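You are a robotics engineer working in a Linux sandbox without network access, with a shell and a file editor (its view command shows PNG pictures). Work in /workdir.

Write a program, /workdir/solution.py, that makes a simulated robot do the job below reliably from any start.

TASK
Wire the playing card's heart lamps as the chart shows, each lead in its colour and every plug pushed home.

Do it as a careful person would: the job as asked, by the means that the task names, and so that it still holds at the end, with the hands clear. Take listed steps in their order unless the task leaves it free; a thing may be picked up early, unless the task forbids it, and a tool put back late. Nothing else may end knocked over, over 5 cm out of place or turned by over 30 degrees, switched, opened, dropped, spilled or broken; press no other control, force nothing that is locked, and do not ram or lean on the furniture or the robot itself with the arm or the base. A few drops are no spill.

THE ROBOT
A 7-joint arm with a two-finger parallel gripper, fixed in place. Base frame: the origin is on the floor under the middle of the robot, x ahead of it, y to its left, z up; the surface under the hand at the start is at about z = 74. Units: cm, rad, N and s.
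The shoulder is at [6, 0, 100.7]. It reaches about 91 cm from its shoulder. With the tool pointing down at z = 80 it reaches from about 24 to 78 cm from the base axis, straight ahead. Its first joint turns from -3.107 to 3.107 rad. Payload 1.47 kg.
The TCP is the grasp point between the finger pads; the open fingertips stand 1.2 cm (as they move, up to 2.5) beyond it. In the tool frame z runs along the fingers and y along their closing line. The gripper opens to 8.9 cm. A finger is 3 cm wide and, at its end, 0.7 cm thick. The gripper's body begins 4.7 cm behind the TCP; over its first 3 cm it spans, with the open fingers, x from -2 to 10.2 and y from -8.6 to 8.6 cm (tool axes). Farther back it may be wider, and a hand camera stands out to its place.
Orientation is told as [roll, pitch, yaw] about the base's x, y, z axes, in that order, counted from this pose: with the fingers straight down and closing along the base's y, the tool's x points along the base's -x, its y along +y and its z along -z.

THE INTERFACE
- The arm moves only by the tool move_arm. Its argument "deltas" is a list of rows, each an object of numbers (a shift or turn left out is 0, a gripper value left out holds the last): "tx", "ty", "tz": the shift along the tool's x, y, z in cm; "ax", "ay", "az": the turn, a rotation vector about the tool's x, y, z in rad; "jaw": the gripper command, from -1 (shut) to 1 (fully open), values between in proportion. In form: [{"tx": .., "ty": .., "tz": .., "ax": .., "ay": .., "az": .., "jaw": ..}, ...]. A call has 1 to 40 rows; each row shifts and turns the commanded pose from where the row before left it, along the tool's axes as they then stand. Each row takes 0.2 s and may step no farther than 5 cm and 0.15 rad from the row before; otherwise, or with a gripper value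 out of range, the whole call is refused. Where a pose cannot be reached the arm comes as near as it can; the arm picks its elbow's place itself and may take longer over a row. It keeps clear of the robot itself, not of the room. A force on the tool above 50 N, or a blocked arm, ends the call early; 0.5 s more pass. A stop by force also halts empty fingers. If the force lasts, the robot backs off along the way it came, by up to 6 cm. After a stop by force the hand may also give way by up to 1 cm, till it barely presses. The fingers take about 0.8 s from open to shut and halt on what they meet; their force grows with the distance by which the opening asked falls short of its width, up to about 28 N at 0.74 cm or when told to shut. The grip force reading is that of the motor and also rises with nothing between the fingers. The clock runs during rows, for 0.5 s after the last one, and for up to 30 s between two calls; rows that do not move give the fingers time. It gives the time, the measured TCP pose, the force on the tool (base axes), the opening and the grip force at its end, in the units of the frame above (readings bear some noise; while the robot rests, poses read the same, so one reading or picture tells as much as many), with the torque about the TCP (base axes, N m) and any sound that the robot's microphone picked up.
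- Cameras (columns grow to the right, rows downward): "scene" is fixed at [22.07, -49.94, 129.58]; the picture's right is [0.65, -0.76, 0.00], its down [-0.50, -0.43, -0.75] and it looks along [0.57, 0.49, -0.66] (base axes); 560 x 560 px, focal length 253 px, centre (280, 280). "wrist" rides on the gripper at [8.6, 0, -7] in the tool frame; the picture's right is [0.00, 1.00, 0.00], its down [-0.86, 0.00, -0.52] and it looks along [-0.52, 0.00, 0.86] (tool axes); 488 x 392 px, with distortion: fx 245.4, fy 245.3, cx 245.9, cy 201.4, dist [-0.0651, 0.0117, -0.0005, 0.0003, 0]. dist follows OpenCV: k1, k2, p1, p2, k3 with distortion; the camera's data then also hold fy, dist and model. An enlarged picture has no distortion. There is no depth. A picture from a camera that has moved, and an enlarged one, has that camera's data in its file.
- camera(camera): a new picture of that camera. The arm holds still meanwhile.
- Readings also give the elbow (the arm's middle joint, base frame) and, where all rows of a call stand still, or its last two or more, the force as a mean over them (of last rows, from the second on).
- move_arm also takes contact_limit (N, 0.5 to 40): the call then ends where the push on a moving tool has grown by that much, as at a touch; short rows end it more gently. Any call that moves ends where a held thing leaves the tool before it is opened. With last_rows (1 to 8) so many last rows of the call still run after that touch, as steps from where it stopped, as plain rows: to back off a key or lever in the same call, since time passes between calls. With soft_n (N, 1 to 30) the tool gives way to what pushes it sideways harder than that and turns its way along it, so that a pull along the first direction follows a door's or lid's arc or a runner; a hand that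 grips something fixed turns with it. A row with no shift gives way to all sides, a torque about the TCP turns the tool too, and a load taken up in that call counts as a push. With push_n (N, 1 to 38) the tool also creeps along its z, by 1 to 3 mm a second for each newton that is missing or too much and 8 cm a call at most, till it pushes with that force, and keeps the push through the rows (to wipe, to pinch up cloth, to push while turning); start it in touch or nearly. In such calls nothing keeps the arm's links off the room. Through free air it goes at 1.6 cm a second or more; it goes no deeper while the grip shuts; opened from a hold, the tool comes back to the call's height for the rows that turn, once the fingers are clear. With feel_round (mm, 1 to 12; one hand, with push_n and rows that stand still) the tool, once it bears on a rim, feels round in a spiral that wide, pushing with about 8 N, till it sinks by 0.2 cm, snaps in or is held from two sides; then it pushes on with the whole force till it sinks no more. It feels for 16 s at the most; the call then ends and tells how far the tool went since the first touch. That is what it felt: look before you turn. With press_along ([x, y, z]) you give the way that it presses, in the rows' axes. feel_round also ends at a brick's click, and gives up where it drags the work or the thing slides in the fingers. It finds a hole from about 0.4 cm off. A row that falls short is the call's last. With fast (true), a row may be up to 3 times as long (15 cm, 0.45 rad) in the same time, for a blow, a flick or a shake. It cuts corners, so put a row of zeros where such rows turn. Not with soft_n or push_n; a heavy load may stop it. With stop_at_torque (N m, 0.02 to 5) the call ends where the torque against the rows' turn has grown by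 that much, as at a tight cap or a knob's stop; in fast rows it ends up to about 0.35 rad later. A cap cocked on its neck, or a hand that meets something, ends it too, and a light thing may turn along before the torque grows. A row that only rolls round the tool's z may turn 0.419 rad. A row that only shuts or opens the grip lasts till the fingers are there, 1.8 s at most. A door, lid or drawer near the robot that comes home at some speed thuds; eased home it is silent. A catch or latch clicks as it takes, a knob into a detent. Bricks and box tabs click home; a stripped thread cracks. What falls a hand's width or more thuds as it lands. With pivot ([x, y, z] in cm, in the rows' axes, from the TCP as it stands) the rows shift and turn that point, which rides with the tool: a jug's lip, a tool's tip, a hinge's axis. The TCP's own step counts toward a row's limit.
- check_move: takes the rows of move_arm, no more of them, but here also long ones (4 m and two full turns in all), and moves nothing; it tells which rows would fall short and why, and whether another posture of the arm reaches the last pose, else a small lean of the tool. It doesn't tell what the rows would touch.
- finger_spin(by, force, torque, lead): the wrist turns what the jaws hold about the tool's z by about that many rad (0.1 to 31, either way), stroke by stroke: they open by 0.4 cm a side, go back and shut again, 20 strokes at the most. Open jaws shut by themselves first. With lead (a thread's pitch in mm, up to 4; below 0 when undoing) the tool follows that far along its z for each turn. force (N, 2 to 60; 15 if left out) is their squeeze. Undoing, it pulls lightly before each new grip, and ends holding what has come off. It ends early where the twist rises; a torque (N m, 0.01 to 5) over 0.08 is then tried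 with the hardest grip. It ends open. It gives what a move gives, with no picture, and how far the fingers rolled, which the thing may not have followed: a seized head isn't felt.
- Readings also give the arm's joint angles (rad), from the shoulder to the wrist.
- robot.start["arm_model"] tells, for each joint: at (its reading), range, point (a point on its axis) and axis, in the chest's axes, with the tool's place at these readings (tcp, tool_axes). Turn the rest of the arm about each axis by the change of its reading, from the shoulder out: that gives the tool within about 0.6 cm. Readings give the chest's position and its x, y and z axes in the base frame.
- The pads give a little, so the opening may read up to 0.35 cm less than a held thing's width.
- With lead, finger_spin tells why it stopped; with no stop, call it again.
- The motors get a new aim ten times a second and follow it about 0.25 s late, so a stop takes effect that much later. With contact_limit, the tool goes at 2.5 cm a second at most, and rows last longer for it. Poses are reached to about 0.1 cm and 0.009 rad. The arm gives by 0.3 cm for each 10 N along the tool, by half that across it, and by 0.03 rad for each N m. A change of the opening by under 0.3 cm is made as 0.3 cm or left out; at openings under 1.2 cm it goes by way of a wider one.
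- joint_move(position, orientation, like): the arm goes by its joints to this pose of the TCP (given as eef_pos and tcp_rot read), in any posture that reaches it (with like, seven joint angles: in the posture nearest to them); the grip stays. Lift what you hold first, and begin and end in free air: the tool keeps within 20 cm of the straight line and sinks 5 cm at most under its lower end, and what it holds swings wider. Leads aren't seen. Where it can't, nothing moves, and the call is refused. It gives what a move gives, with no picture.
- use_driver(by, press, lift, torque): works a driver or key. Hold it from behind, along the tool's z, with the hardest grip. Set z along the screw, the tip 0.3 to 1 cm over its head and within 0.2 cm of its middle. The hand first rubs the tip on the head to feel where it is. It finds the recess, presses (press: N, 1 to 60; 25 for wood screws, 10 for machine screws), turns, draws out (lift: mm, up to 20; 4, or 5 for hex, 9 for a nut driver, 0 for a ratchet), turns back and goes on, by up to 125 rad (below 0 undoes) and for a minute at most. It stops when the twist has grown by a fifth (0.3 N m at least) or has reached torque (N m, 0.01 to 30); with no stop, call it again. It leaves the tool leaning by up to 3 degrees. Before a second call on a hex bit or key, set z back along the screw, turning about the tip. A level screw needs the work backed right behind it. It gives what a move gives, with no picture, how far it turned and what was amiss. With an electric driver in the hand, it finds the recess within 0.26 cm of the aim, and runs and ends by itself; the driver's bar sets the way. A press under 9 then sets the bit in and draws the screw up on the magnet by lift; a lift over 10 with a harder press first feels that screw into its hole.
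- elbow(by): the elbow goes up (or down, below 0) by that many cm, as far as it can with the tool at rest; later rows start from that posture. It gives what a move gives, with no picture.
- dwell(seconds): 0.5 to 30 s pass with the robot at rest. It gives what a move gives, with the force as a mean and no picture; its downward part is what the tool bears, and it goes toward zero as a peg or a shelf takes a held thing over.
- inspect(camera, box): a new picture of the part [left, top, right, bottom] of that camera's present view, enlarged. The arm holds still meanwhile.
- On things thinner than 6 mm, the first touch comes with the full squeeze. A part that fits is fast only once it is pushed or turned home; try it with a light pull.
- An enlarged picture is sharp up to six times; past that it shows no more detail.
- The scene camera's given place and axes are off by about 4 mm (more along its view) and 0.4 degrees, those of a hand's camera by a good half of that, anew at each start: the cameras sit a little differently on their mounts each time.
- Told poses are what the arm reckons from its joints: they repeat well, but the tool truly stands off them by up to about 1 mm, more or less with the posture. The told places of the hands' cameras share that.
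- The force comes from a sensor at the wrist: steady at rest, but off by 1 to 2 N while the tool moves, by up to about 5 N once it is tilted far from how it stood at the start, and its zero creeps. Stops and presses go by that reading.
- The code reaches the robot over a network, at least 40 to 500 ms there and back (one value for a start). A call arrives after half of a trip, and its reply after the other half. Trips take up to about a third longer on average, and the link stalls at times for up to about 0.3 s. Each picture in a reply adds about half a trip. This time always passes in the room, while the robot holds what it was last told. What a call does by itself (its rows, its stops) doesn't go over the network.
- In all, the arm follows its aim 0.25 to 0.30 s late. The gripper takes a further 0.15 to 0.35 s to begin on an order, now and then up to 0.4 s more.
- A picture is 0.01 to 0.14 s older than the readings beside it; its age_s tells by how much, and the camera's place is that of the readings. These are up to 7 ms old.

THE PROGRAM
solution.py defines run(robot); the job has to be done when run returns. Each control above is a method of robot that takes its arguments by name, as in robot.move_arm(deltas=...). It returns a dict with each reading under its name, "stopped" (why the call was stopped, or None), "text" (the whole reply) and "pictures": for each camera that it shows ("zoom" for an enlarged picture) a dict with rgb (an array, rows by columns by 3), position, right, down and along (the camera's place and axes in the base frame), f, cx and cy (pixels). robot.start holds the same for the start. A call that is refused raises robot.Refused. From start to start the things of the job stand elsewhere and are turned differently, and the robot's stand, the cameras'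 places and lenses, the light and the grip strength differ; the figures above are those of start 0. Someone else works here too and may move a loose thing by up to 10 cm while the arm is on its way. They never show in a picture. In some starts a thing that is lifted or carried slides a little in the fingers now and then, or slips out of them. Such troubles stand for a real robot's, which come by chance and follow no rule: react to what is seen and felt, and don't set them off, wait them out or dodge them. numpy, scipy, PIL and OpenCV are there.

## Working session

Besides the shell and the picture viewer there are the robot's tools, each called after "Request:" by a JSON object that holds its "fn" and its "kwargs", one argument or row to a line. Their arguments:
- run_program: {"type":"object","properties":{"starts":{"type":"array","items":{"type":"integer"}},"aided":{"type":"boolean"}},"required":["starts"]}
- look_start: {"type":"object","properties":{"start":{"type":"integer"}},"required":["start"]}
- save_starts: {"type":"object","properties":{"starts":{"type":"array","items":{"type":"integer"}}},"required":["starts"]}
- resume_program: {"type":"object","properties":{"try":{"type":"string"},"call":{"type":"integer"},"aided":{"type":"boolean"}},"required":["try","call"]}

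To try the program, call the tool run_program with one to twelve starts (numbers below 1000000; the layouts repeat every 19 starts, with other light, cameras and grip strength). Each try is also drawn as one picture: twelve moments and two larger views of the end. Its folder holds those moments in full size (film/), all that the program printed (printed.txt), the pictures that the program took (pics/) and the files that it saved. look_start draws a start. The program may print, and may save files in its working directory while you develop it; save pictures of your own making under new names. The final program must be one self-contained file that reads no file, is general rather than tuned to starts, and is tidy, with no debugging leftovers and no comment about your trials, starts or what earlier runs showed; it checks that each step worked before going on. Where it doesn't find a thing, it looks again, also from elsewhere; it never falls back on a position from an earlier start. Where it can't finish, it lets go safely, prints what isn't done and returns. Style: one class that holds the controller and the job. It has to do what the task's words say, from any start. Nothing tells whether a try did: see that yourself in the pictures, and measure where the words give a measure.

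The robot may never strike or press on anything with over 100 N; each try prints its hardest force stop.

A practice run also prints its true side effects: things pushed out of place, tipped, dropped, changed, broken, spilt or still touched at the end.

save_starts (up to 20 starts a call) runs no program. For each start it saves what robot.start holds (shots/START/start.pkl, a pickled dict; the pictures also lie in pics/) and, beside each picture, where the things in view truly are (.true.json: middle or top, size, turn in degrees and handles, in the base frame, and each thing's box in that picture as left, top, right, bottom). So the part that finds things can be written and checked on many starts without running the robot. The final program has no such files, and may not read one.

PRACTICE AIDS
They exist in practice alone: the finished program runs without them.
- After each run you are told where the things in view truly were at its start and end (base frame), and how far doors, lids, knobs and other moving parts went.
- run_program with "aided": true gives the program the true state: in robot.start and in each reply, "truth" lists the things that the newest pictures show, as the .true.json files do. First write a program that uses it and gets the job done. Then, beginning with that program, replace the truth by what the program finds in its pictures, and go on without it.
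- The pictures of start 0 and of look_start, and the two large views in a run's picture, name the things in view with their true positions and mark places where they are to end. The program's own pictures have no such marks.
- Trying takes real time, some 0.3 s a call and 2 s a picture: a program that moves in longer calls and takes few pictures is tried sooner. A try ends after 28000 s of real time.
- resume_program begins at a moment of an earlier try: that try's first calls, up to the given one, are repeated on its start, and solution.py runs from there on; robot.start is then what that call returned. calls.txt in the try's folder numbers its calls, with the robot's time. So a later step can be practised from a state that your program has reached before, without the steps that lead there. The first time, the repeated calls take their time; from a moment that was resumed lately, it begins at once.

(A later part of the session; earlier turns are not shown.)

View /workdir/tmp/m.png

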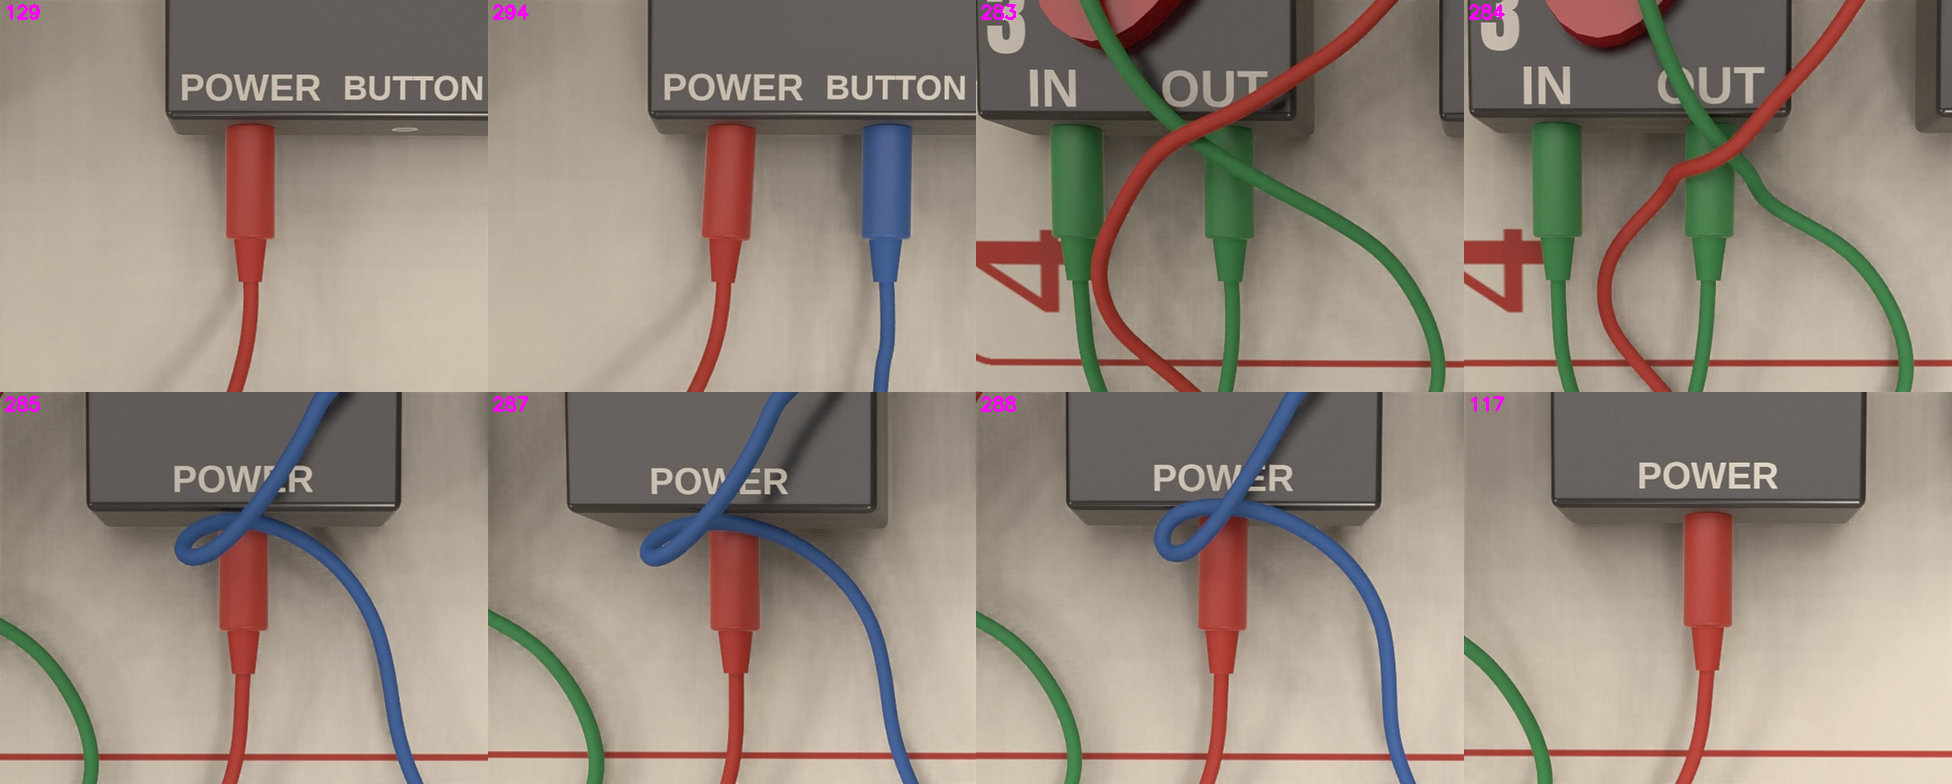

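```bash
cd /workdir && wc -l src/*.py && cat src/a_head.py && cat src/g_job.py
```

```text
  138 src/a_head.py
  173 src/b_arm.py
  176 src/c_cam.py
  172 src/d_leads.py
  414 src/e_pick.py
  193 src/f_insert.py
  180 src/g_job.py
 1446 total
"""Wire the heart lamps of the playing card as its chart shows.

Lengths are in cm, angles in rad, forces in N, and places in the robot's base frame.
"""
from types import SimpleNamespace as Item

import cv2
import numpy as np
from scipy import ndimage, optimize
from scipy.spatial.transform import Rotation


class CardWirer:
    """Controller and job: finds the card and the leads and plugs each lead in at both ends."""

    # The chart: each lead's colour and the two sockets that it joins, in working order.
    CHART = (('green', '2 OUT', '3 IN'), ('green', '3 OUT', '4 IN'), ('green', '2 IN', '1 OUT'),
             ('red', 'battery', 'controller POWER'), ('blue', 'button', 'controller BUTTON'),
             ('green', '1 IN', 'controller OUT'))

    # The card in its own frame: the origin is on the table under the middle of the front
    # modules' socket faces, x points into the sockets and y to the left.
    SOCKETS = {'3 IN': (0, 16.2), '3 OUT': (0, 12.6), 'battery': (0, 4.2), 'button': (0, -4.7),
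               '2 IN': (0, -12.6), '2 OUT': (0, -16.2), '4 IN': (15.6, 16.2),
               'controller POWER': (15.6, 3.6), 'controller BUTTON': (15.6, 0),
               'controller OUT': (15.6, -3.6), '1 IN': (15.6, -12.6), '1 OUT': (15.6, -16.2)}
    MODULES = ((0, 14.4, 6.8), (0, 4.2, 6.8), (0, -4.7, 4.8), (0, -14.4, 6.8),
               (15.6, 14.4, 6.8), (15.6, 0, 10.8), (15.6, -14.4, 6.8))     # face x, y, width
    MODULE_DEPTH, MODULE_TOP, SOCKET_HEIGHT = 6.2, 3.6, 2.0
    CARD_X, CARD_Y, CARD_TOP = (-6.6, 23.4), 21.0, 0.6
    RING = {'red': 0.36, 'green': 0.26, 'blue': 0.26}       # radius of the ring round a socket

    # A lead. A plug's place is the middle of its body; its axis points towards its pin.
    CABLE, BODY, RADIUS, BOOT = 40.0, 2.8, 0.58, 1.2
    BIGHT = 7.0                 # the length that a towed cable takes up in turning round a finger
    PIN = {'red': 1.0, 'green': 1.4, 'blue': 1.4}
    PIN_RADIUS = {'red': 0.275, 'green': 0.175, 'blue': 0.175}
    CHANNEL = {'red': 0, 'green': 1, 'blue': 2}
    TINT = {'red': 0.5, 'green': 0.24, 'blue': 0.33}        # its channel's lead over the others

    # The robot.
    FINGER = 2.54               # fingertips beyond the TCP when they hold a plug
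    EYE = np.array([8.57, 0.0, -6.99])      # the wrist camera as built, in the tool's axes
    VIEW = np.array([[0, 1, 0], [-0.856, 0, -0.517], [-0.517, 0, 0.856]])   # right, down, along
    WRIST_LIMIT = 2.95          # the last joint is kept this side of its stop
    REACH = 70.5                # from the shoulder, at table height with the fingers down
    AHEAD = 0.55                # a held plug's middle lies this far ahead of the TCP
    STIFFNESS = 24.0            # N for each cm that the arm's aim runs ahead in a level push
    SAG = 0.25                  # the angle at which that aim has to rise to keep the push level
    UP = np.array([0.0, 0.0, 1.0])
    CELL = 0.1                  # side of a map cell

    class Failed(Exception):
        """A step did not work."""

    def __init__(self, robot):
        self.robot = robot
        self.snapped = False            # whether a plug was heard to snap home
        self.note(robot.start)
        self.aimed = self.pos           # where the arm was last told to be
        model, chest = robot.start['arm_model'], np.array(robot.start['chest position'])
        self.arm = Item(at=np.array(model['at']), range=np.array(model['range']),
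                        points=np.array(model['point']) + chest,
                        axes=np.array([self.unit(a) for a in model['axis']]),
                        tcp=np.array(model['tcp']) + chest, tool=np.array(model['tool_axes']).T)
        self.shoulder = self.arm.points[1]
        self.table = 74.0               # as stated; refined by touch
        self.eye = self.EYE             # refined by a look at the fingers
        self.white = np.ones(3)
        self.card = None
        self.seated = {}                # socket -> colour of the plug in it
        self.felt = {}                  # socket -> its place as felt and seen from close by
        self.home = {}                  # socket -> where its plug was seen once it was home
        self.map = None
        self.held = None                # the plug in the fingers
        self.tried = []                 # places where a grip has failed

    # ------------------------------------------------------------------ geometry

    @staticmethod
    def unit(vector):
        return np.asarray(vector, float) / np.linalg.norm(vector, axis=-1, keepdims=True)

    @staticmethod
    def wrap(angle):
        return (angle + np.pi) % (2 * np.pi) - np.pi

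    @staticmethod
    def heading(yaw, rise=0.0):
        return np.stack(np.broadcast_arrays(np.cos(yaw) * np.cos(rise),
                                            np.sin(yaw) * np.cos(rise), np.sin(rise)), -1)

    @staticmethod
    def attitude(yaw, lean=0.0, roll=0.0):
        """Tool axes with the hand facing yaw, the fingers leaning that way and rolled about it."""
        return Rotation.from_euler('yxz', [-lean, roll, yaw]).as_matrix() @ np.diag([-1.0, 1, -1])

    @staticmethod
    def yaw_of(rot):
        return np.arctan2(-rot[0, 1], rot[1, 1])

    @staticmethod
    def on_level(eye, points, z):
        """Where the rays from an eye through points meet the level z."""
        return eye + (points - eye) * ((z - eye[2]) / (points[..., 2] - eye[2]))[..., None]

    def bearing(self, points):
        return np.arctan2(points[..., 1] - self.shoulder[1], points[..., 0] - self.shoulder[0])

    def radius(self, points):
        return np.linalg.norm(points[..., :2] - self.shoulder[:2], axis=-1)

    def from_card(self, x, y, z=0.0, card=None):
        cx, cy, yaw = self.card if card is None else card
        c, s = np.cos(yaw), np.sin(yaw)
        return np.stack(np.broadcast_arrays(cx + c * x - s * y, cy + s * x + c * y,
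                                            self.table + z), -1)

    def to_card(self, points):
        cx, cy, yaw = self.card
        x, y = points[..., 0] - cx, points[..., 1] - cy
        return np.cos(yaw) * x + np.sin(yaw) * y, np.cos(yaw) * y - np.sin(yaw) * x

    def socket(self, name):
        return self.from_card(*self.SOCKETS[name], self.SOCKET_HEIGHT)

    def off_card(self, points):
        """Distance of points from the card; negative on it."""
        x, y = self.to_card(points)
        return np.maximum(np.maximum(self.CARD_X[0] - x, x - self.CARD_X[1]), abs(y) - self.CARD_Y)

    def off_modules(self, points):
        """Distance of points from the nearest module; negative over one."""
        x, y = self.to_card(points)
        return np.min([np.maximum(np.maximum(face - x, x - face - self.MODULE_DEPTH),
                                  abs(y - middle) - width / 2)
                       for face, middle, width in self.MODULES], 0)

    # ------------------------------------------------------------------ the job

    def entry(self, name, start=None):
        """How to come before a socket with a plug: the tool's pose, its roll and its winding.

        The hand rolls about the plug where the wrist alone would not turn far enough.
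        """
        centre = self.socket(name) - 5.1 * self.heading(self.card[2])
        wound = self.wound(*self.grasp_pose(centre, self.card[2]), start)
        roll = np.sign(wound) * np.clip((abs(wound) - 3.25) / 1.5, 0, 0.24)
        return *self.grasp_pose(centre, self.card[2], roll), roll, wound

    def route(self, plug, name):
        """How to wind the wrist for taking a plug, and whether it then gets to the socket."""
        pos, rot = self.grasp_pose(plug.pos, plug.yaw)
        natural = self.wrist_angle(pos, rot)
        routes = []
        for near in (natural, natural - 2 * np.pi * np.sign(natural)):
            goal, level, _, wound = self.entry(name, (pos, rot, near))
            if (self.feasible(pos, rot, near, 8) and self.feasible(goal, level, wound, 5.2)
                    and self.feasible(goal + 3.7 * self.heading(self.card[2]), level, wound, 0)):
                routes.append((max(abs(near) + 0.1, abs(wound)), near))
        return (min(routes)[1], True) if routes else (natural, False)

    def trouble(self, plug, name):
        """How hard it is to bring a loose lead to a socket by this one of its plugs."""
        room = self.room(plug)
        cost = (3 * (self.plug_room(plug, room) < 0) + self.at_edge(plug)
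                + self.failures_near(plug.pos) + 8 * (self.on_map(room, plug.course) < 0.6).mean())
        if not plug.mate:
            return cost + 20
        aside = self.socket(name)[1] - (plug.pos[1] + plug.mate.pos[1]) / 2
        headings = np.unwrap(np.arctan2(*np.diff(plug.course, axis=0).T[::-1]))
        crossing = (headings[-1] - headings[0]) * aside < 0
        return cost + 2 * (self.plug_room(plug.mate, room) < 0) + 0.05 * abs(aside) + 0.8 * crossing

    def choose(self, colour, name, anchor, guess):
        """The plug on the map to take next, or None; with guess, one that is less plain to see."""
        ends = self.find_leads(colour, anchor)
        loose = [end for end in ends if not end.socket]
        if not anchor:
            return min((end for end in loose if end.mate or guess),
                       key=lambda end: self.trouble(end, name), default=None)
        seated = ends[-1]
        single = [end for end in loose if not end.mate
                  and np.linalg.norm(end.pos - seated.pos) < self.CABLE + 8]
        if not seated.mate and len(single) == 1:
            seated.mate, single[0].mate, single[0].margin = single[0], seated, 5.0
        return seated.mate or (self.hidden_end(seated) if guess else None)

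    def hidden_end(self, seated):
        """A stand-in for an unseen plug: where its cable would end if it ran straight on."""
        course = seated.course
        way = self.unit(course[-1] - course[-2])
        course = np.vstack([course, course[-1] + np.outer(np.arange(1, 81 - len(course)) / 2, way)])
        return Item(colour=seated.colour, pos=np.r_[course[-1], self.table], score=0.0, margin=0.0,
                    yaw=np.arctan2(way[1], way[0]), socket=None, mate=seated, course=course[::-1])

    def search(self, colour, name, anchor, side):
        """Look for the plug to take next: from over the line y = side, then from elsewhere."""
        middle = self.card[1]
        inward = np.sign(middle - side)
        for count, y in enumerate((side, middle + 30 * inward, middle, side + 8 * inward, -side)):
            self.draw_map(self.overview(np.clip(y, -36, 36)))
            plug = self.choose(colour, name, anchor, count >= 3)
            if plug:
                return plug
        raise self.Failed(f'no {colour} plug was found')

    def deliver(self, name, anchor):
        """Carry the held plug to just over the way into a socket.

        A lead that trails from the card's other side is led round the front of the modules.
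        """
        pos, rot, self.held.roll, _ = self.entry(name)
        pos[2], mate, y = self.pos[2], self.held.end.mate, self.SOCKETS[name][1]
        trails = not anchor and mate and np.linalg.norm(mate.pos - pos) > self.CABLE - 4
        if trails and self.to_card(mate.pos)[1] * y < 0:
            self.carry(self.from_card(-16, 0.6 * y, pos[2] - self.table), self.rot)
        self.carry(pos, rot)

    def connect(self, colour, name, anchor, side):
        """Put a plug into a socket: the free end of the lead in anchor, or else a new lead's.

        A plug that is hemmed in or out of reach is towed free first. One that is gripped askew,
        or may belong to another lead, is laid down in the open and looked at again. Gives the
        line y from over which to look for the lead's other end.
        """
        self.tried, drags, regrips = [], 0, 0
        for _ in range(18):
            try:
                plug = self.search(colour, name, anchor, side)
                side = (2 * plug.pos[1] + plug.mate.pos[1]) / 3 if anchor else plug.pos[1]
                room, reach = self.room(plug), self.REACH - self.radius(plug.pos)
                free = (min(self.plug_room(plug, room), 0.4)
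                        - 0.5 * max(self.failures_near(plug.pos) - 1, 0))
                if not anchor and plug.mate and drags < 2:
                    free = min(free, self.plug_room(plug.mate, room))
                if free < -0.1 * drags or reach < -1 or not plug.score:
                    drags += 1
                    self.drag(plug, name, hoist=drags > 2 and reach > 3)
                    continue
                near, direct = self.route(plug, name)
                if self.at_edge(plug):
                    self.shove(plug, near)
                    continue
                square = self.pick(plug, near) and free > -0.3 or regrips > 1
                sure = not anchor or colour != 'green' or plug.margin > 8 - 2 * regrips
                if not (direct and square and sure):
                    regrips += 1
                    self.set_down(name, anchor)
                    continue
                self.deliver(name, anchor)
                self.insert(name)
                other = plug.mate.pos[1] if plug.mate else side
                return np.clip(other, self.socket(name)[1] - 22, self.socket(name)[1] + 22)
            except (self.Failed, self.robot.Refused) as failure:
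                print(f'{name}: {failure}; trying again')
                self.recover(name, anchor)
                if anchor and not self.check_plug(anchor) and anchor not in self.seated:
                    raise self.Failed(f'the {colour} lead came loose') from None
        raise self.Failed(f'the {colour} lead did not go into {name}')

    def recover(self, name, anchor):
        """Lay down whatever the fingers hold and rise clear."""
        if self.off_modules(self.pos) < 5 and self.pos[2] < self.table + 6 and self.held:
            self.move(self.pos + 2.3 * self.rot[:, 0], step=0.3, limit=20)
        if self.held and self.opening > 0.9:
            try:
                self.set_down(name, anchor)
            except self.Failed:
                self.let_go()
        self.held = None
        self.grip(2.2)
        self.lift(11)

    def wire(self, colour, first, second):
        """Put a lead into two sockets, or finish one that is in one of them already."""
        side = self.card[1] + (30 if self.SOCKETS[first][1] + self.SOCKETS[second][1] >= 0 else -30)
        for _ in range(2):
            if second in self.seated:
                first, second = second, first
            try:
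                if first not in self.seated:
                    side = self.connect(colour, first, None, side)
                if second not in self.seated:
                    self.connect(colour, second, first, side)
                    print(f'{colour} lead: {first} to {second}')
                return
            except self.Failed as failure:
                print(failure)

    def run(self):
        """Do the whole job; says what is left undone."""
        home = []
        try:
            self.find_card()
            self.calibrate()
            self.find_card()
            for _ in range(3):
                for link in self.CHART:
                    self.wire(*link)
                home = [name for name in self.SOCKETS
                        if name in self.seated and self.check_plug(name)]
                if len(home) == len(self.SOCKETS):
                    break
            self.overview(self.card[1])
        except (self.Failed, self.robot.Refused) as failure:
            print(f'stopped: {failure}')
            if self.held:
                self.let_go()
            self.grip(2.2)
            self.lift(11)
        for colour, first, second in self.CHART:
            if first not in home or second not in home:
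                print(f'not done: the {colour} lead from {first} to {second}')


def run(robot):
    CardWirer(robot).run()
```

```bash
cd /workdir && cat src/f_insert.py && cat t50.py && cat build.sh
```

```text
    # ------------------------------------------------------------------ plugging in

    def find_pin(self, picture):
        """Measure how the held plug rises and where the round end of its pin is."""
        held = self.held
        grey = self.soften(picture, np.log(picture.rgb.mean(-1) + 10), 0.012, self.pos)
        radius, length = self.PIN_RADIUS[held.colour], self.PIN[held.colour]
        top = held.centre + [-self.BODY / 2, 0, -self.RADIUS]
        angle = np.r_[[-1] * 4, np.linspace(-1, 1, 15), [1] * 4][:, None] * np.pi / 2
        back = np.r_[0.4:0:-0.1, [0] * 15, 0.1:0.45:0.1][:, None] * (length - 0.6)

        def axes(values):
            return np.c_[-np.cos(values[:, 0]), values[:, 1], -np.sin(values[:, 0])]

        def balls(values):
            down = np.c_[-np.sin(values[:, 0]), 0 * values[:, 1], np.cos(values[:, 0])]
            return top + self.RADIUS * down + (length - radius) * axes(values)

        def score(values):
            ball, side = self.pos + balls(values) @ self.rot.T, self.rot[:, 1]
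            ahead = self.unit(np.cross(ball - picture.eye, side))
            ahead *= -np.sign(ahead @ self.rot[:, 0])[:, None]
            outward = np.cos(angle) * ahead[:, None] + np.sin(angle) * side
            outline = ball[:, None] + radius * outward - back * (axes(values) @ self.rot.T)[:, None]
            steps = self.contrast(picture, grey, outline, 0.025 * outward)
            return np.tanh(np.maximum(-steps, 0.6 * steps) / 0.25).mean(-1)

        trials = self.grid(np.arange(-0.35, 0.351, 0.01), np.arange(-0.08, 0.081, 0.01))
        values, fit = self.polish(score, trials[score(trials).argmax()], [0.01, 0.01])
        if fit < 0.62:
            values = np.array([held.rise or 0.0, 0])
        held.rise = values[0]
        held.tip = (balls(values[None]) + radius * axes(values[None]))[0]

    def find_ring(self, picture, guess, colour):
        """The middle of a socket's ring on the upright plane through guess; None if not seen."""
        cell, left = 0.02, self.heading(self.card[2] + np.pi / 2)
        up, across = np.mgrid[-60:61, -55:56] * cell
        points = guess + up[..., None] * self.UP + across[..., None] * left
        grey = self.sample(picture, points).min(-1)
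        grey = np.minimum(grey, 2.5 * np.median(grey[30:90, 35:76]) + 10)
        span = np.hypot(*np.mgrid[-23:24, -23:24]) * cell
        model = np.exp(-((span - self.RING[colour]) / 0.045) ** 2).astype(np.float32)
        mask = np.float32(abs(span - self.RING[colour]) < 0.13)
        match = cv2.matchTemplate(grey, model, cv2.TM_CCOEFF_NORMED, mask=mask)
        _, fit, _, (column, row) = cv2.minMaxLoc(np.nan_to_num(match, posinf=0))
        return points[row + 23, column + 23] if fit > 0.4 else None

    def tip(self):
        return self.pos + self.rot @ self.held.tip

    def aim(self, tip):
        """Bring the pin's tip to a place, the plug along the sockets and its nose a shade low."""
        rot = self.attitude(self.card[2], -self.held.rise - 0.01, self.held.roll)
        self.approach(tip - rot @ self.held.tip, rot)

    def depth(self, ring):
        """How far the pin's tip is past the face of the socket at ring."""
        return (self.tip() - ring) @ self.heading(self.card[2])

    def sight_ring(self, guess, gap):
        """Find the ring from gap cm before it, shifting a little where it is not seen."""
        forward, left = self.heading(self.card[2]), self.heading(self.card[2] + np.pi / 2)
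        for back, aside in ((0, 0), (0.5, 0), (0.3, 0.4), (0.3, -0.4)):
            self.aim(guess - (gap + back) * forward + aside * left)
            ring = self.find_ring(self.shoot_held(), guess, self.held.colour)
            if ring is not None:
                return ring
        raise self.Failed('the socket is not seen')

    def press(self, force, turns=(0.0,) * 8, **options):
        """Push the plug along the socket, while pitching it about its pin by rows of turns.

        The push rises a little, because the arm sags under it.
        """
        forward, way = self.heading(self.card[2], np.array([0, self.SAG]))
        if any(turns):
            options['pivot'] = (self.held.tip + [0.4, 0, 0]).tolist()
        self.note(self.robot.move_arm(deltas=[{'ay': turn} for turn in turns], push_n=force,
                                      press_along=(self.rot.T @ way).tolist(), **options))
        self.aimed = self.pos + max(-forward @ self.reply['force'], 0) / self.STIFFNESS * way
        if self.opening < 0.9:
            raise self.Failed('the plug slipped out')

    def release(self):
        """Ease the push on a seated plug without ever pulling, open the fingers and rise."""
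        self.move(self.pos + 5 / self.STIFFNESS * self.heading(self.card[2]))
        self.held = None
        self.grip(2.2)
        self.shut_empty()

    def push_home(self, ring, groping):
        """Push the pin into the socket at ring; tells whether it snapped home at its full depth."""
        forward, length = self.heading(self.card[2]), self.PIN[self.held.colour]
        rock = np.array([0.02] * 4 + [-0.04] * 2)
        self.snapped = False
        self.aim(ring - 0.3 * forward + 0.05 * self.UP)
        self.move(self.aimed + 0.9 * forward, step=0.1, limit=6)
        if groping and self.depth(ring) < 0.3:
            self.press(20, (0.0,) * 3, feel_round=3)
        self.press(18)
        for force, turns in ((19, rock), (19, -rock), (25, 0 * rock)):
            if not self.snapped and 0.3 < self.depth(ring) < length + 0.3:
                self.press(force, turns.tolist())
        if self.snapped:
            self.press(18, (0.0,) * 3)
        return self.snapped and self.depth(ring) > length - 0.3

    def find_socket(self, name):
        """Come down before a socket, feel its face and find the middle of its ring."""
        forward, held, ring = self.heading(self.card[2]), self.held, self.socket(name)
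        self.aim(ring - 2.3 * forward)
        seen = self.find_ring(self.check_hold(), ring, held.colour)
        ring = self.sight_ring(ring, 1.5) if seen is None else seen
        self.aim(ring - 0.7 * forward + 0.7 * self.UP)
        if not self.touch(forward, 1.5):
            raise self.Failed('the socket was not felt')
        return self.sight_ring(ring + self.depth(ring) * (forward - 0.8 * self.UP), 1.1)

    def insert(self, name):
        """Plug the held plug into a socket, let go and see that it has stayed there."""
        for attempt in range(4):
            ring = self.find_socket(name)
            if self.push_home(ring, attempt > 0):
                self.seated[name], self.felt[name] = self.held.colour, ring
                self.release()
                self.home[name] = next(self.sight_plug(name), None)
                if self.home[name] is None:
                    del self.seated[name]
                    raise self.Failed('the plug did not stay in')
                return
            self.move(self.pos - (self.depth(ring) + 0.6) * self.heading(self.card[2]), step=0.15)
        raise self.Failed('the plug did not go in')

    def sight_plug(self, name):
        """Yields the middle of the plug in a socket from each of three views that shows it."""
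        ways = self.heading(self.card[2] + np.array([0, np.pi / 2]))
        plug = Item(colour=self.seated[name], pos=self.felt[name] - ways[0] * self.BODY / 2)
        shifts = self.grid(np.arange(-1.3, 0.7, 0.05), np.arange(-0.3, 0.31, 0.05), [0])
        rot = self.attitude(np.pi, -0.5)
        for aside in (0, 6, -6):
            self.swing(plug.pos + 23 * self.UP + [-2, aside] @ ways - rot @ self.EYE, rot)
            fits = self.plug_score([self.shoot_at(plug.pos, 4)], plug, 0.07)

            def score(rows):
                return fits(np.c_[plug.pos + rows[:, :2] @ ways, self.card[2] + rows[:, 2],
                                  np.zeros(len(rows))])

            shift, fit = self.polish(score, shifts[score(shifts).argmax()], [0.03, 0.03, 0.01])
            if fit > 0.25:
                yield plug.pos + shift[:2] @ ways

    def stand_out(self, name):
        """How far the plug in a socket is seen to stand out from home; None if none is there."""
        gaps = []
        for seen in self.sight_plug(name):
            gaps.append((self.home[name] - seen) @ self.heading(self.card[2]))
            if gaps[-1] < 0.06:
                return 0.0
        return min(gaps, default=None)

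    def reseat(self, name, gap):
        """Take hold of a plug that stands out of its socket and push it home again."""
        pos, rot = self.grasp_pose(self.home[name] - gap * self.heading(self.card[2]), self.card[2])
        self.grip(2.2)
        self.swing(pos + 9 * self.UP, rot)
        self.approach(pos, rot)
        self.grip(0)
        self.press(22)
        self.release()

    def check_plug(self, name):
        """Look at a seated plug and push it home if it stands out; tells whether it is home.

        A plug that is gone, or hangs half out of its socket, is struck off the seated ones.
        """
        self.shut_empty()
        gap = self.stand_out(name)
        for _ in range(2):
            if gap:
                print(f'{name}: the plug stands out by {gap:.2f} cm; pushing it home')
                try:
                    self.reseat(name, gap)
                except self.Failed as failure:
                    print(f'{name}: {failure}')
                    self.grip(2.2)
                    self.shut_empty()
                gap = self.stand_out(name)
        if gap is None or gap > 0.4:
            print(f'{name}: the plug has come out')
            del self.seated[name]
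        return gap == 0

from off import *
from multiprocessing import Pool
def one(a):
    run,s=a; S=shots(run,s); out=[]
    for n,d in enumerate(S):
        if d['held'] is not None or d['card'] is None or not d['seated']: continue
        if abs(np.arcsin(-d['rot'][2,0])+0.5)>0.03 or abs(d['pos'][2]-88.7)>0.7: continue
        w=state(d,s); p=getpic(d)
        # socket at picture centre
        c=np.array(p.rgb.shape[1::-1])/2
        ways=w.heading(w.card[2]+np.array([0,np.pi/2]))
        name=min(d['seated'],key=lambda k:np.linalg.norm(w.project(p,w.socket(k)-1.4*ways[0])-c))
        plug=Item(colour=d['seated'][name],pos=w.socket(name)-1.4*ways[0])
        shifts=w.grid(np.arange(-1.3,1.0,0.05),np.arange(-0.5,0.51,0.05),[0])
        fits=w.plug_score([p],plug,0.07)
        image=w.soften(p,w.chroma(p,plug.colour),0.04,plug.pos)
        res=[]
        for wt,yy in VAR:
            corners=np.array([[-1.4,sg*y] for sg in(-1,1) for y in yy])@ways
            def score(rows):
                cen=plug.pos+rows[:,:2]@ways
                return fits(np.c_[cen,w.card[2]+rows[:,2],np.zeros(len(rows))])+wt*w.contrast(p,image,cen[:,None]+corners,-0.07*ways[0]).mean(-1)
            sh,fit=w.polish(score,shifts[score(shifts).argmax()],[0.03,0.03,0.01])
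            res.append((sh[0],fit))
        out.append((run,s,n,name,res))
    return out
VAR=[(0,[.5]),(0.4,[.46,.52]),(0.8,[.46,.52]),(0.6,[.42,.47,.52])]
if __name__=='__main__':
    jobs=[(r,int(f.split('start')[1])) for r in sys.argv[1:] for f in glob.glob(f'runs/{r}_start*')]
    R=sum(Pool(8).map(one,jobs),[]); pickle.dump(R,open('tmp/t50.pkl','wb'))
    home={};D=[]
    for run,s,n,name,res in R:
        k=(run,s,name); x=np.array([r[0] for r in res])
        if k not in home: home[k]=x; continue
        g=home[k]-x; D.append(g)
        if abs(g).max()>0.06: print(run,s,n,name,np.round(g,2),np.round([r[1] for r in res],2))
    D=np.array(D); print(len(D),np.round(np.percentile(abs(D),[50,90,99],axis=0),3))
#!/bin/bash
cd /workdir; cat src/*.py > core.py
if [ "$1" = final ]; then cp core.py solution.py; else cat core.py dev.py $1 > solution.py; fi
python3 -m py_compile solution.py && wc -l solution.py
```

```bash
cd /workdir && cat src/c_cam.py && cat src/d_leads.py
```

```text
    # ------------------------------------------------------------------ pictures

    def shoot(self, box):
        """An enlarged part of the wrist camera's view; it also renews the tool's pose."""
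        reply = self.robot.inspect(camera='wrist', box=[int(round(edge)) for edge in box])
        picture = reply['pictures']['zoom']
        axes = np.array([picture['right'], picture['down'], picture['along']])
        self.rot = Rotation.from_matrix(axes.T @ self.VIEW).as_matrix()
        self.pos = np.array(picture['position']) - self.rot @ self.EYE
        return Item(rgb=np.asarray(picture['rgb'], np.float32), f=picture['f'],
                    centre=np.array([picture['cx'], picture['cy']]),
                    eye=self.pos + self.rot @ self.eye, axes=self.VIEW @ self.rot.T)

    def shoot_at(self, point, zoom):
        """A picture round a point in the room."""
        seen = self.VIEW @ (self.rot.T @ (point - self.pos) - self.eye)
        half = np.array([244, 196]) / zoom
        middle = np.array([246, 201]) + 245 * seen[:2] / max(seen[2], 1)
        middle = np.clip(middle, half, np.array([488, 392]) - half)
        return self.shoot(np.r_[middle - half, middle + half])

    @staticmethod
    def project(picture, points):
        """Pixel places of points, with pixel centres at whole numbers."""
        seen = (points - picture.eye) @ picture.axes.T
        return picture.f * seen[..., :2] / np.maximum(seen[..., 2:], 1e-3) + picture.centre - 0.5

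    def sample(self, picture, points):
        """The picture's values at a grid of points in the room."""
        pixels = self.project(picture, points).astype(np.float32)
        return cv2.remap(picture.rgb, pixels, None, cv2.INTER_LINEAR)

    def tint(self, rgb, colour):
        """How far the colour's channel leads the other two in a white-balanced picture."""
        channel = self.CHANNEL[colour]
        return rgb[..., channel] - np.maximum(rgb[..., channel - 1], rgb[..., channel - 2])

    def chroma(self, picture, colour):
        """A close picture as 1 where it has the colour and 0 where not."""
        tint = self.tint(cv2.GaussianBlur(picture.rgb, (0, 0), 1.0) / self.white, colour)
        full = np.clip(np.percentile(tint, 99), 0.5 * self.TINT[colour], 1.2 * self.TINT[colour])
        return np.clip(tint / full, 0, 1).astype(np.float32)

    def contrast(self, picture, image, points, outward):
        """How much greater the image is just inside of outline points than just outside."""
        pixels = self.project(picture, np.stack([points - outward, points + outward]))
        inside, outside = ndimage.map_coordinates(image, [pixels[..., 1], pixels[..., 0]],
                                                  order=1, mode='nearest')
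        return inside - outside

    @staticmethod
    def soften(picture, image, width, point):
        """The image blurred by a width in cm, as seen at the distance of a point."""
        pixels = width * picture.f / np.linalg.norm(point - picture.eye)
        return cv2.GaussianBlur(image, (0, 0), pixels)

    @staticmethod
    def grid(*ranges):
        return np.stack(np.meshgrid(*ranges, indexing='ij'), -1).reshape(-1, len(ranges))

    @staticmethod
    def polish(score, start, steps):
        """The best values near start for a score that takes rows of values."""
        simplex = np.vstack([start, start + np.diag(steps)])
        result = optimize.minimize(lambda values: -score(values[None])[0], start,
                                   method='Nelder-Mead',
                                   options=dict(initial_simplex=simplex, xatol=2e-3, fatol=1e-4))
        return result.x, -result.fun

    def overview(self, y):
        """Pictures of the table from one eye, high over the line y."""
        eye = np.array([54.0, y, self.table + 45])
        self.shut_empty()
        pictures = []
        for lean in (0, 0.63):
            rot = self.attitude(np.pi, -lean)
            self.swing(eye - rot @ self.EYE, rot)
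            pictures += [self.shoot((left, 0, left + 280, 225)) for left in (0, 208)]
        return pictures

    def mosaic(self, pictures, height):
        """The pictures laid onto a level plane: its points, its colours and where it is seen."""
        eye = pictures[0].eye
        x, y = np.meshgrid(np.arange(20, 98, self.CELL), eye[1] + np.arange(-44, 44, self.CELL),
                           indexing='ij')
        points = np.stack([x, y, np.full_like(x, self.table + height)], -1)
        rgb, best = np.zeros(points.shape, np.float32), np.zeros(x.shape)
        for picture in pictures:
            pixels = self.project(picture, points)
            inset = np.minimum(pixels, np.array(picture.rgb.shape[1::-1]) - 1 - pixels).min(-1)
            better = inset > best
            rgb[better], best[better] = self.sample(picture, points)[better], inset[better]
        return points, rgb, best > 0

    # ------------------------------------------------------------------ card

    def silhouettes(self, card, eye, corner, shape):
        """The modules as the eye would see them, on a mosaic at the height of their tops."""
        image = np.zeros(shape, np.float32)
        for face, middle, width in self.MODULES:
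            x, y, z = np.meshgrid([face, face + self.MODULE_DEPTH],
                                  [middle - width / 2, middle + width / 2],
                                  [self.CARD_TOP, self.MODULE_TOP])
            box = self.from_card(x, y, z, card).reshape(-1, 3)
            flat = self.on_level(eye, box, self.table + self.MODULE_TOP)
            cells = (flat - corner)[:, 1::-1] / self.CELL
            cv2.fillConvexPoly(image, cv2.convexHull(np.int32(cells * 16)), 1, shift=4)
        return image

    def match_card(self, pictures):
        """The card's pose by its dark modules, and how well they match."""
        points, rgb, seen = self.mosaic(pictures, self.MODULE_TOP)
        self.white = np.median(rgb[seen], 0)
        dark = np.clip(2.2 - 3 * (rgb / self.white).min(-1), 0, 1) * seen
        dark = cv2.morphologyEx(dark.astype(np.float32), cv2.MORPH_CLOSE, np.ones((5, 5)))
        card, score = np.array([pictures[0].eye[0], pictures[0].eye[1], 0.0]), 0
        for turns in (np.arange(-0.4, 0.41, 0.04), np.arange(-0.03, 0.031, 0.005)):
            corner, trials = np.r_[card[:2] - [8, 25], 0], []
            for yaw in card[2] + turns:
                model = self.silhouettes(np.r_[card[:2], yaw], pictures[0].eye, corner, (370, 500))
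                _, match, _, cell = cv2.minMaxLoc(cv2.matchTemplate(dark, model,
                                                                    cv2.TM_CCOEFF_NORMED))
                trials.append((match, *(points[cell[1], cell[0], :2] + [8, 25]), yaw))
            score, *card = max(trials)
            card = np.array(card)
        return card, score

    def find_card(self):
        for y in (0, 20, -20, 0):
            pictures = self.overview(y)
            card, score = self.match_card(pictures)
            if score > 0.7:
                self.card = card
                self.draw_map(pictures)
                return
        raise self.Failed('the card was not found')

    def fit_fingers(self, picture, opening):
        """The shift of the camera that lays the fingertips onto their outline, and the fit."""
        half = opening / 2
        marks = [((1.55, side * (half + y), 2.4), (0, 0, 1)) for side in (-1, 1)
                 for y in (0.3, 0.37, 0.45, 0.53, 0.6)]
        marks += [((1.55, side * (half + 0.745), z), (0, side, 0)) for side in (-1, 1)
                  for z in (1.4, 1.6, 1.8, 2.0, 2.2)]
        points = self.pos + np.array([point for point, _ in marks]) @ self.rot.T
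        outward = np.array([way for _, way in marks]) @ self.rot.T
        grey = picture.rgb.max(-1)
        dark = np.clip(1.6 - 2 * grey / np.percentile(grey, 70), 0, 1)

        def score(shifts, gap=0.05, image=self.soften(picture, dark, 0.04, points[0])):
            moved = points - (shifts @ self.rot.T)[:, None]
            return self.contrast(picture, image, moved, gap * outward).mean(-1)

        shifts = self.grid(*[np.arange(-0.8, 0.81, 0.08)] * 3)
        return self.polish(score, shifts[score(shifts, 0.08).argmax()], [0.05] * 3)

    def calibrate(self):
        """Over bare table: find the camera's true place by the fingers, then feel the table."""
        spots = self.grid(np.arange(36, 42), np.arange(-15, 16), [self.table])
        spots = spots[np.argsort(-np.minimum(self.on_map(self.room(), spots), 12)
                                 + 0.01 * abs(spots[:, 1] - self.card[1]))]
        rot = self.attitude(np.pi)
        for height in (11, 8, 14):
            self.swing(spots[0] + self.UP * (self.FINGER + height), rot)
            self.grip(4.0)
            openings = [self.note(self.robot.dwell(seconds=0.5))['opening'] for _ in range(4)]
            shift, fit = self.fit_fingers(self.shoot((146, 190, 346, 350)), np.mean(openings))
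            if fit > 0.4:
                self.eye = self.eye + shift
                break
        self.grip(2.2)
        self.approach(spots[0] + self.UP * (self.FINGER + 1.5), rot)
        if not self.touch(-self.UP, 4):
            raise self.Failed('the table was not felt')
        self.table = self.pos[2] - self.FINGER

    # ------------------------------------------------------------------ leads

    def draw_map(self, pictures):
        """A map of how much of each cell is covered by a lead of each colour.

        The chart behind the card is left out, and so are patches wider than plugs.
        """
        points, rgb, seen = self.mosaic(pictures, 0.4)
        rgb, eye = rgb / self.white.astype(np.float32), pictures[0].eye
        coarse = cv2.resize(rgb.min(-1), None, fx=0.2, fy=0.2, interpolation=cv2.INTER_AREA)
        light = ndimage.gaussian_filter(ndimage.grey_closing(coarse, 21), 2)
        light = np.maximum(cv2.resize(light, seen.shape[::-1]), 0.35)
        (x, y), (eye_x, eye_y) = self.to_card(points), self.to_card(eye)
        front = self.CARD_X[1] + 3.5
        passing = eye_y + (y - eye_y) * (front - eye_x) / (np.maximum(x, front) - eye_x)
        seen &= (x < front) | (np.minimum(abs(y), abs(passing)) > self.CARD_Y + 1.2)
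        lamps = self.off_modules(points + 0.1 * (eye - points)) < 0.5
        disc, cover = cv2.getStructuringElement(cv2.MORPH_ELLIPSE, (25, 25)), {}
        for colour in self.CHANNEL:
            tint = cv2.GaussianBlur(self.tint(rgb, colour) / light, (0, 0), 0.7)
            tint = np.clip(tint / self.TINT[colour], 0, 1)
            narrow, wide = (cv2.morphologyEx(tint, cv2.MORPH_TOPHAT, shape)
                            for shape in (disc, np.ones((35, 35))))
            cover[colour] = np.where(lamps, narrow, wide) * seen
        self.map = Item(corner=points[0, 0], eye=eye, cover=cover)

    def on_map(self, image, points):
        cells = (points[..., :2] - self.map.corner[:2]) / self.CELL
        return ndimage.map_coordinates(image, np.moveaxis(cells, -1, 0), order=1)

    def plug_kernel(self, yaw):
        """Weights that score a plug's body, its boot and the free room beside and before it."""
        x, y = np.mgrid[-35:36, -35:36] * self.CELL
        along = x * np.cos(yaw) + y * np.sin(yaw)
        side = abs(y * np.cos(yaw) - x * np.sin(yaw))
        parts = ((0.7, (abs(along) < 1.3) & (side < 0.5) & (side > 0.25)),
                 (0.1, (abs(along) < 1.3) & (side < 0.25)),
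                 (0.2, (abs(along + 2.3) < 0.8) & (side < 0.2)),
                 (-0.5, (abs(along) < 1.4) & (abs(side - 1.0) < 0.2)),
                 (-0.2, (abs(along + 2.5) < 0.5) & (abs(side - 0.7) < 0.2)),
                 (-0.5, (abs(along - 2.3) < 0.5) & (side < 0.5)))
        return sum(weight * part / part.sum() for weight, part in parts).astype(np.float32)

    def find_plugs(self, colour):
        """The loose plugs of a colour on the map."""
        cover = self.map.cover[colour]
        thick = ndimage.uniform_filter(cover, 9)
        kernels = [(yaw, self.plug_kernel(yaw)) for yaw in np.arange(-np.pi, np.pi, np.pi / 30)]
        padded, trials = np.pad(cover, 45), []
        while thick.max() > 0.62 and len(trials) < 60:
            row, column = np.unravel_index(thick.argmax(), thick.shape)
            thick[max(row - 10, 0):row + 11, max(column - 10, 0):column + 11] = 0
            patch, best = padded[row:row + 91, column:column + 91], (-1,)
            for yaw, kernel in kernels:
                _, score, _, cell = cv2.minMaxLoc(cv2.matchTemplate(patch, kernel, cv2.TM_CCORR))
                best = max(best, (score, row + cell[1] - 10, column + cell[0] - 10, yaw))
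            trials.append(best)
        plugs = []
        taken = [self.seated_end(name) for name in self.seated]
        for score, row, column, yaw in sorted(trials, reverse=True):
            pos = self.map.corner + [row * self.CELL, column * self.CELL, 0]
            if score > 0.5 and not any(self.overlaps(pos, other) for other in taken + plugs):
                plugs.append(Item(colour=colour, pos=pos, yaw=yaw, score=score, socket=None))
        return plugs

    def overlaps(self, pos, plug):
        along, across = (self.heading(plug.yaw + np.array([0, np.pi / 2])) @ (pos - plug.pos))
        return -3.2 < along < 2.4 and abs(across) < 0.95

    def seated_end(self, name):
        pos = self.socket(name) - self.heading(self.card[2]) * self.BODY / 2
        return Item(colour=self.seated[name], yaw=self.card[2], score=1.0, socket=name,
                    pos=self.on_level(self.map.eye, pos, self.map.corner[2]))

    def trace(self, start, ends):
        """Follow the cable from a plug; gives the cheapest course to each end that it meets,
        and the first stretch of it that is plain to see.

        Courses are scored by how well they keep on the colour, how little they bend and
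        how near their length comes to a lead's.
        """
        step, turns = 0.5, np.array([0, .05, -.05, .12, -.12, .22, -.22, .34, -.34, .5, -.5])
        ridge = ndimage.gaussian_filter(self.map.cover[start.colour], 1.0)
        tail = self.BODY / 2 + self.BOOT
        place = (start.pos - tail * self.heading(start.yaw))[None, :2] + np.outer(
            [-0.2, 0, 0.2], self.heading(start.yaw + np.pi / 2)[:2])
        yaw, cost, bend = np.full(3, start.yaw + np.pi), np.zeros(3), np.zeros(3)
        layers, found, sure = [(place, None)], {}, 1
        for count in range(1, int((self.CABLE + 5) / step)):
            parent = np.repeat(np.arange(len(yaw)), len(turns))
            turn = np.tile(turns, len(yaw))
            yaw = yaw[parent] + turn
            place = place[parent] + step * np.c_[np.cos(yaw), np.sin(yaw)]
            miss = 1 - np.minimum(self.on_map(ridge, place) / 0.7, 1)
            cost = cost[parent] + 1.5 * miss ** 2 + 3 * turn ** 2 + 4 * (turn - bend[parent]) ** 2
            order = np.argsort(cost)
            key = np.c_[place / 0.15, self.wrap(yaw) / 0.12].round() @ [1e7, 1e3, 1]
            keep = order[np.sort(np.unique(key[order], return_index=True)[1])[:700]]
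            place, yaw, cost, bend = place[keep], yaw[keep], cost[keep], turn[keep]
            layers.append((place, parent[keep]))
            sure = count if cost[0] < 8 and count * step < 25 else sure
            short = self.CABLE - count * step
            for index, end in enumerate(ends):
                slack = 3.0 if (start.socket or end.socket) and short > 0 else 1.0
                gap = np.linalg.norm(place - (end.pos - tail * self.heading(end.yaw))[:2], axis=1)
                total = (cost + 4 * gap ** 2 + 6 * self.wrap(yaw - end.yaw) ** 2
                         + min(0.5 * (short / slack) ** 2, 10 + abs(short)))
                if end is not start and total.min() < found.get(index, (60,))[0]:
                    found[index] = (total.min(), count, total.argmin())

        def course(count, node):
            nodes = []
            for places, parents in layers[count::-1]:
                nodes.append(places[node])
                node = None if parents is None else parents[node]
            return np.array(nodes[::-1])

        met = {index: (total, course(count, node)) for index, (total, count, node) in found.items()}
        return met, course(sure, 0)

    def pairings(self, indices, costs):
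        """Every way to pair ends, with its cost; the diagonal holds the cost of staying single."""
        if not indices:
            return [(0.0, [])]
        first, rest = indices[0], indices[1:]
        ways = [(cost + costs[first, first], pairs) for cost, pairs in self.pairings(rest, costs)]
        for other in rest:
            if costs[first, other] < costs[first, first] + costs[other, other]:
                ways += [(cost + costs[first, other], pairs + [(first, other)])
                         for cost, pairs in self.pairings([i for i in rest if i != other], costs)]
        return ways

    def find_leads(self, colour, anchor=None):
        """The ends of a colour on the map, each with its mate and its cable's course.

        anchor names the socket that holds a lead by one end. An end's margin is low
        where another pairing explains the map nearly as well.
        """
        ends = self.find_plugs(colour)[:9] + ([self.seated_end(anchor)] if anchor else [])
        costs, courses = np.full((len(ends), len(ends)), np.inf), {}
        for first, end in enumerate(ends):
            costs[first, first] = np.interp(end.score, [0.5, 0.8], [0, 22])
            found, end.course = self.trace(end, ends)
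            end.mate, end.margin = None, 0.0
            for other, (cost, course) in found.items():
                if cost < costs[first, other]:
                    costs[first, other] = costs[other, first] = cost
                    courses[first, other], courses[other, first] = course, course[::-1]
        ways = sorted(self.pairings(list(range(len(ends))), costs))
        for pair in ways[0][1]:
            margin = next(cost for cost, pairs in ways if pair not in pairs) - ways[0][0]
            for first, other in (pair, pair[::-1]):
                ends[first].mate, ends[first].course = ends[other], courses[first, other]
                ends[first].margin = margin
        return [end for end in ends if end.mate or end.score > 0.75]

    def room(self, own=None):
        """A map of the distance to the nearest lead, leaving out the lead of the end own."""
        taken = np.uint8(np.max(list(self.map.cover.values()), 0) > 0.45)
        if own:
            mine = np.zeros_like(taken)
            strokes = [(own.course, 1.0)] + [
                (end.pos[:2] + np.outer([-2.0, 1.2], self.heading(end.yaw)[:2]), 1.8)
                for end in (own, own.mate) if end]
            for line, width in strokes:
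                cells = np.int32((line - self.map.corner[:2])[:, ::-1] / self.CELL + 0.5)
                cv2.polylines(mine, [cells], False, 1, int(width / self.CELL))
            others = [cover for colour, cover in self.map.cover.items() if colour != own.colour]
            taken[(mine > 0) & (np.max(others, 0) < 0.45)] = 0
        taken = cv2.morphologyEx(taken, cv2.MORPH_OPEN, np.ones((2, 2), np.uint8))
        return cv2.distanceTransform(1 - taken, cv2.DIST_L2, 5) * self.CELL
```

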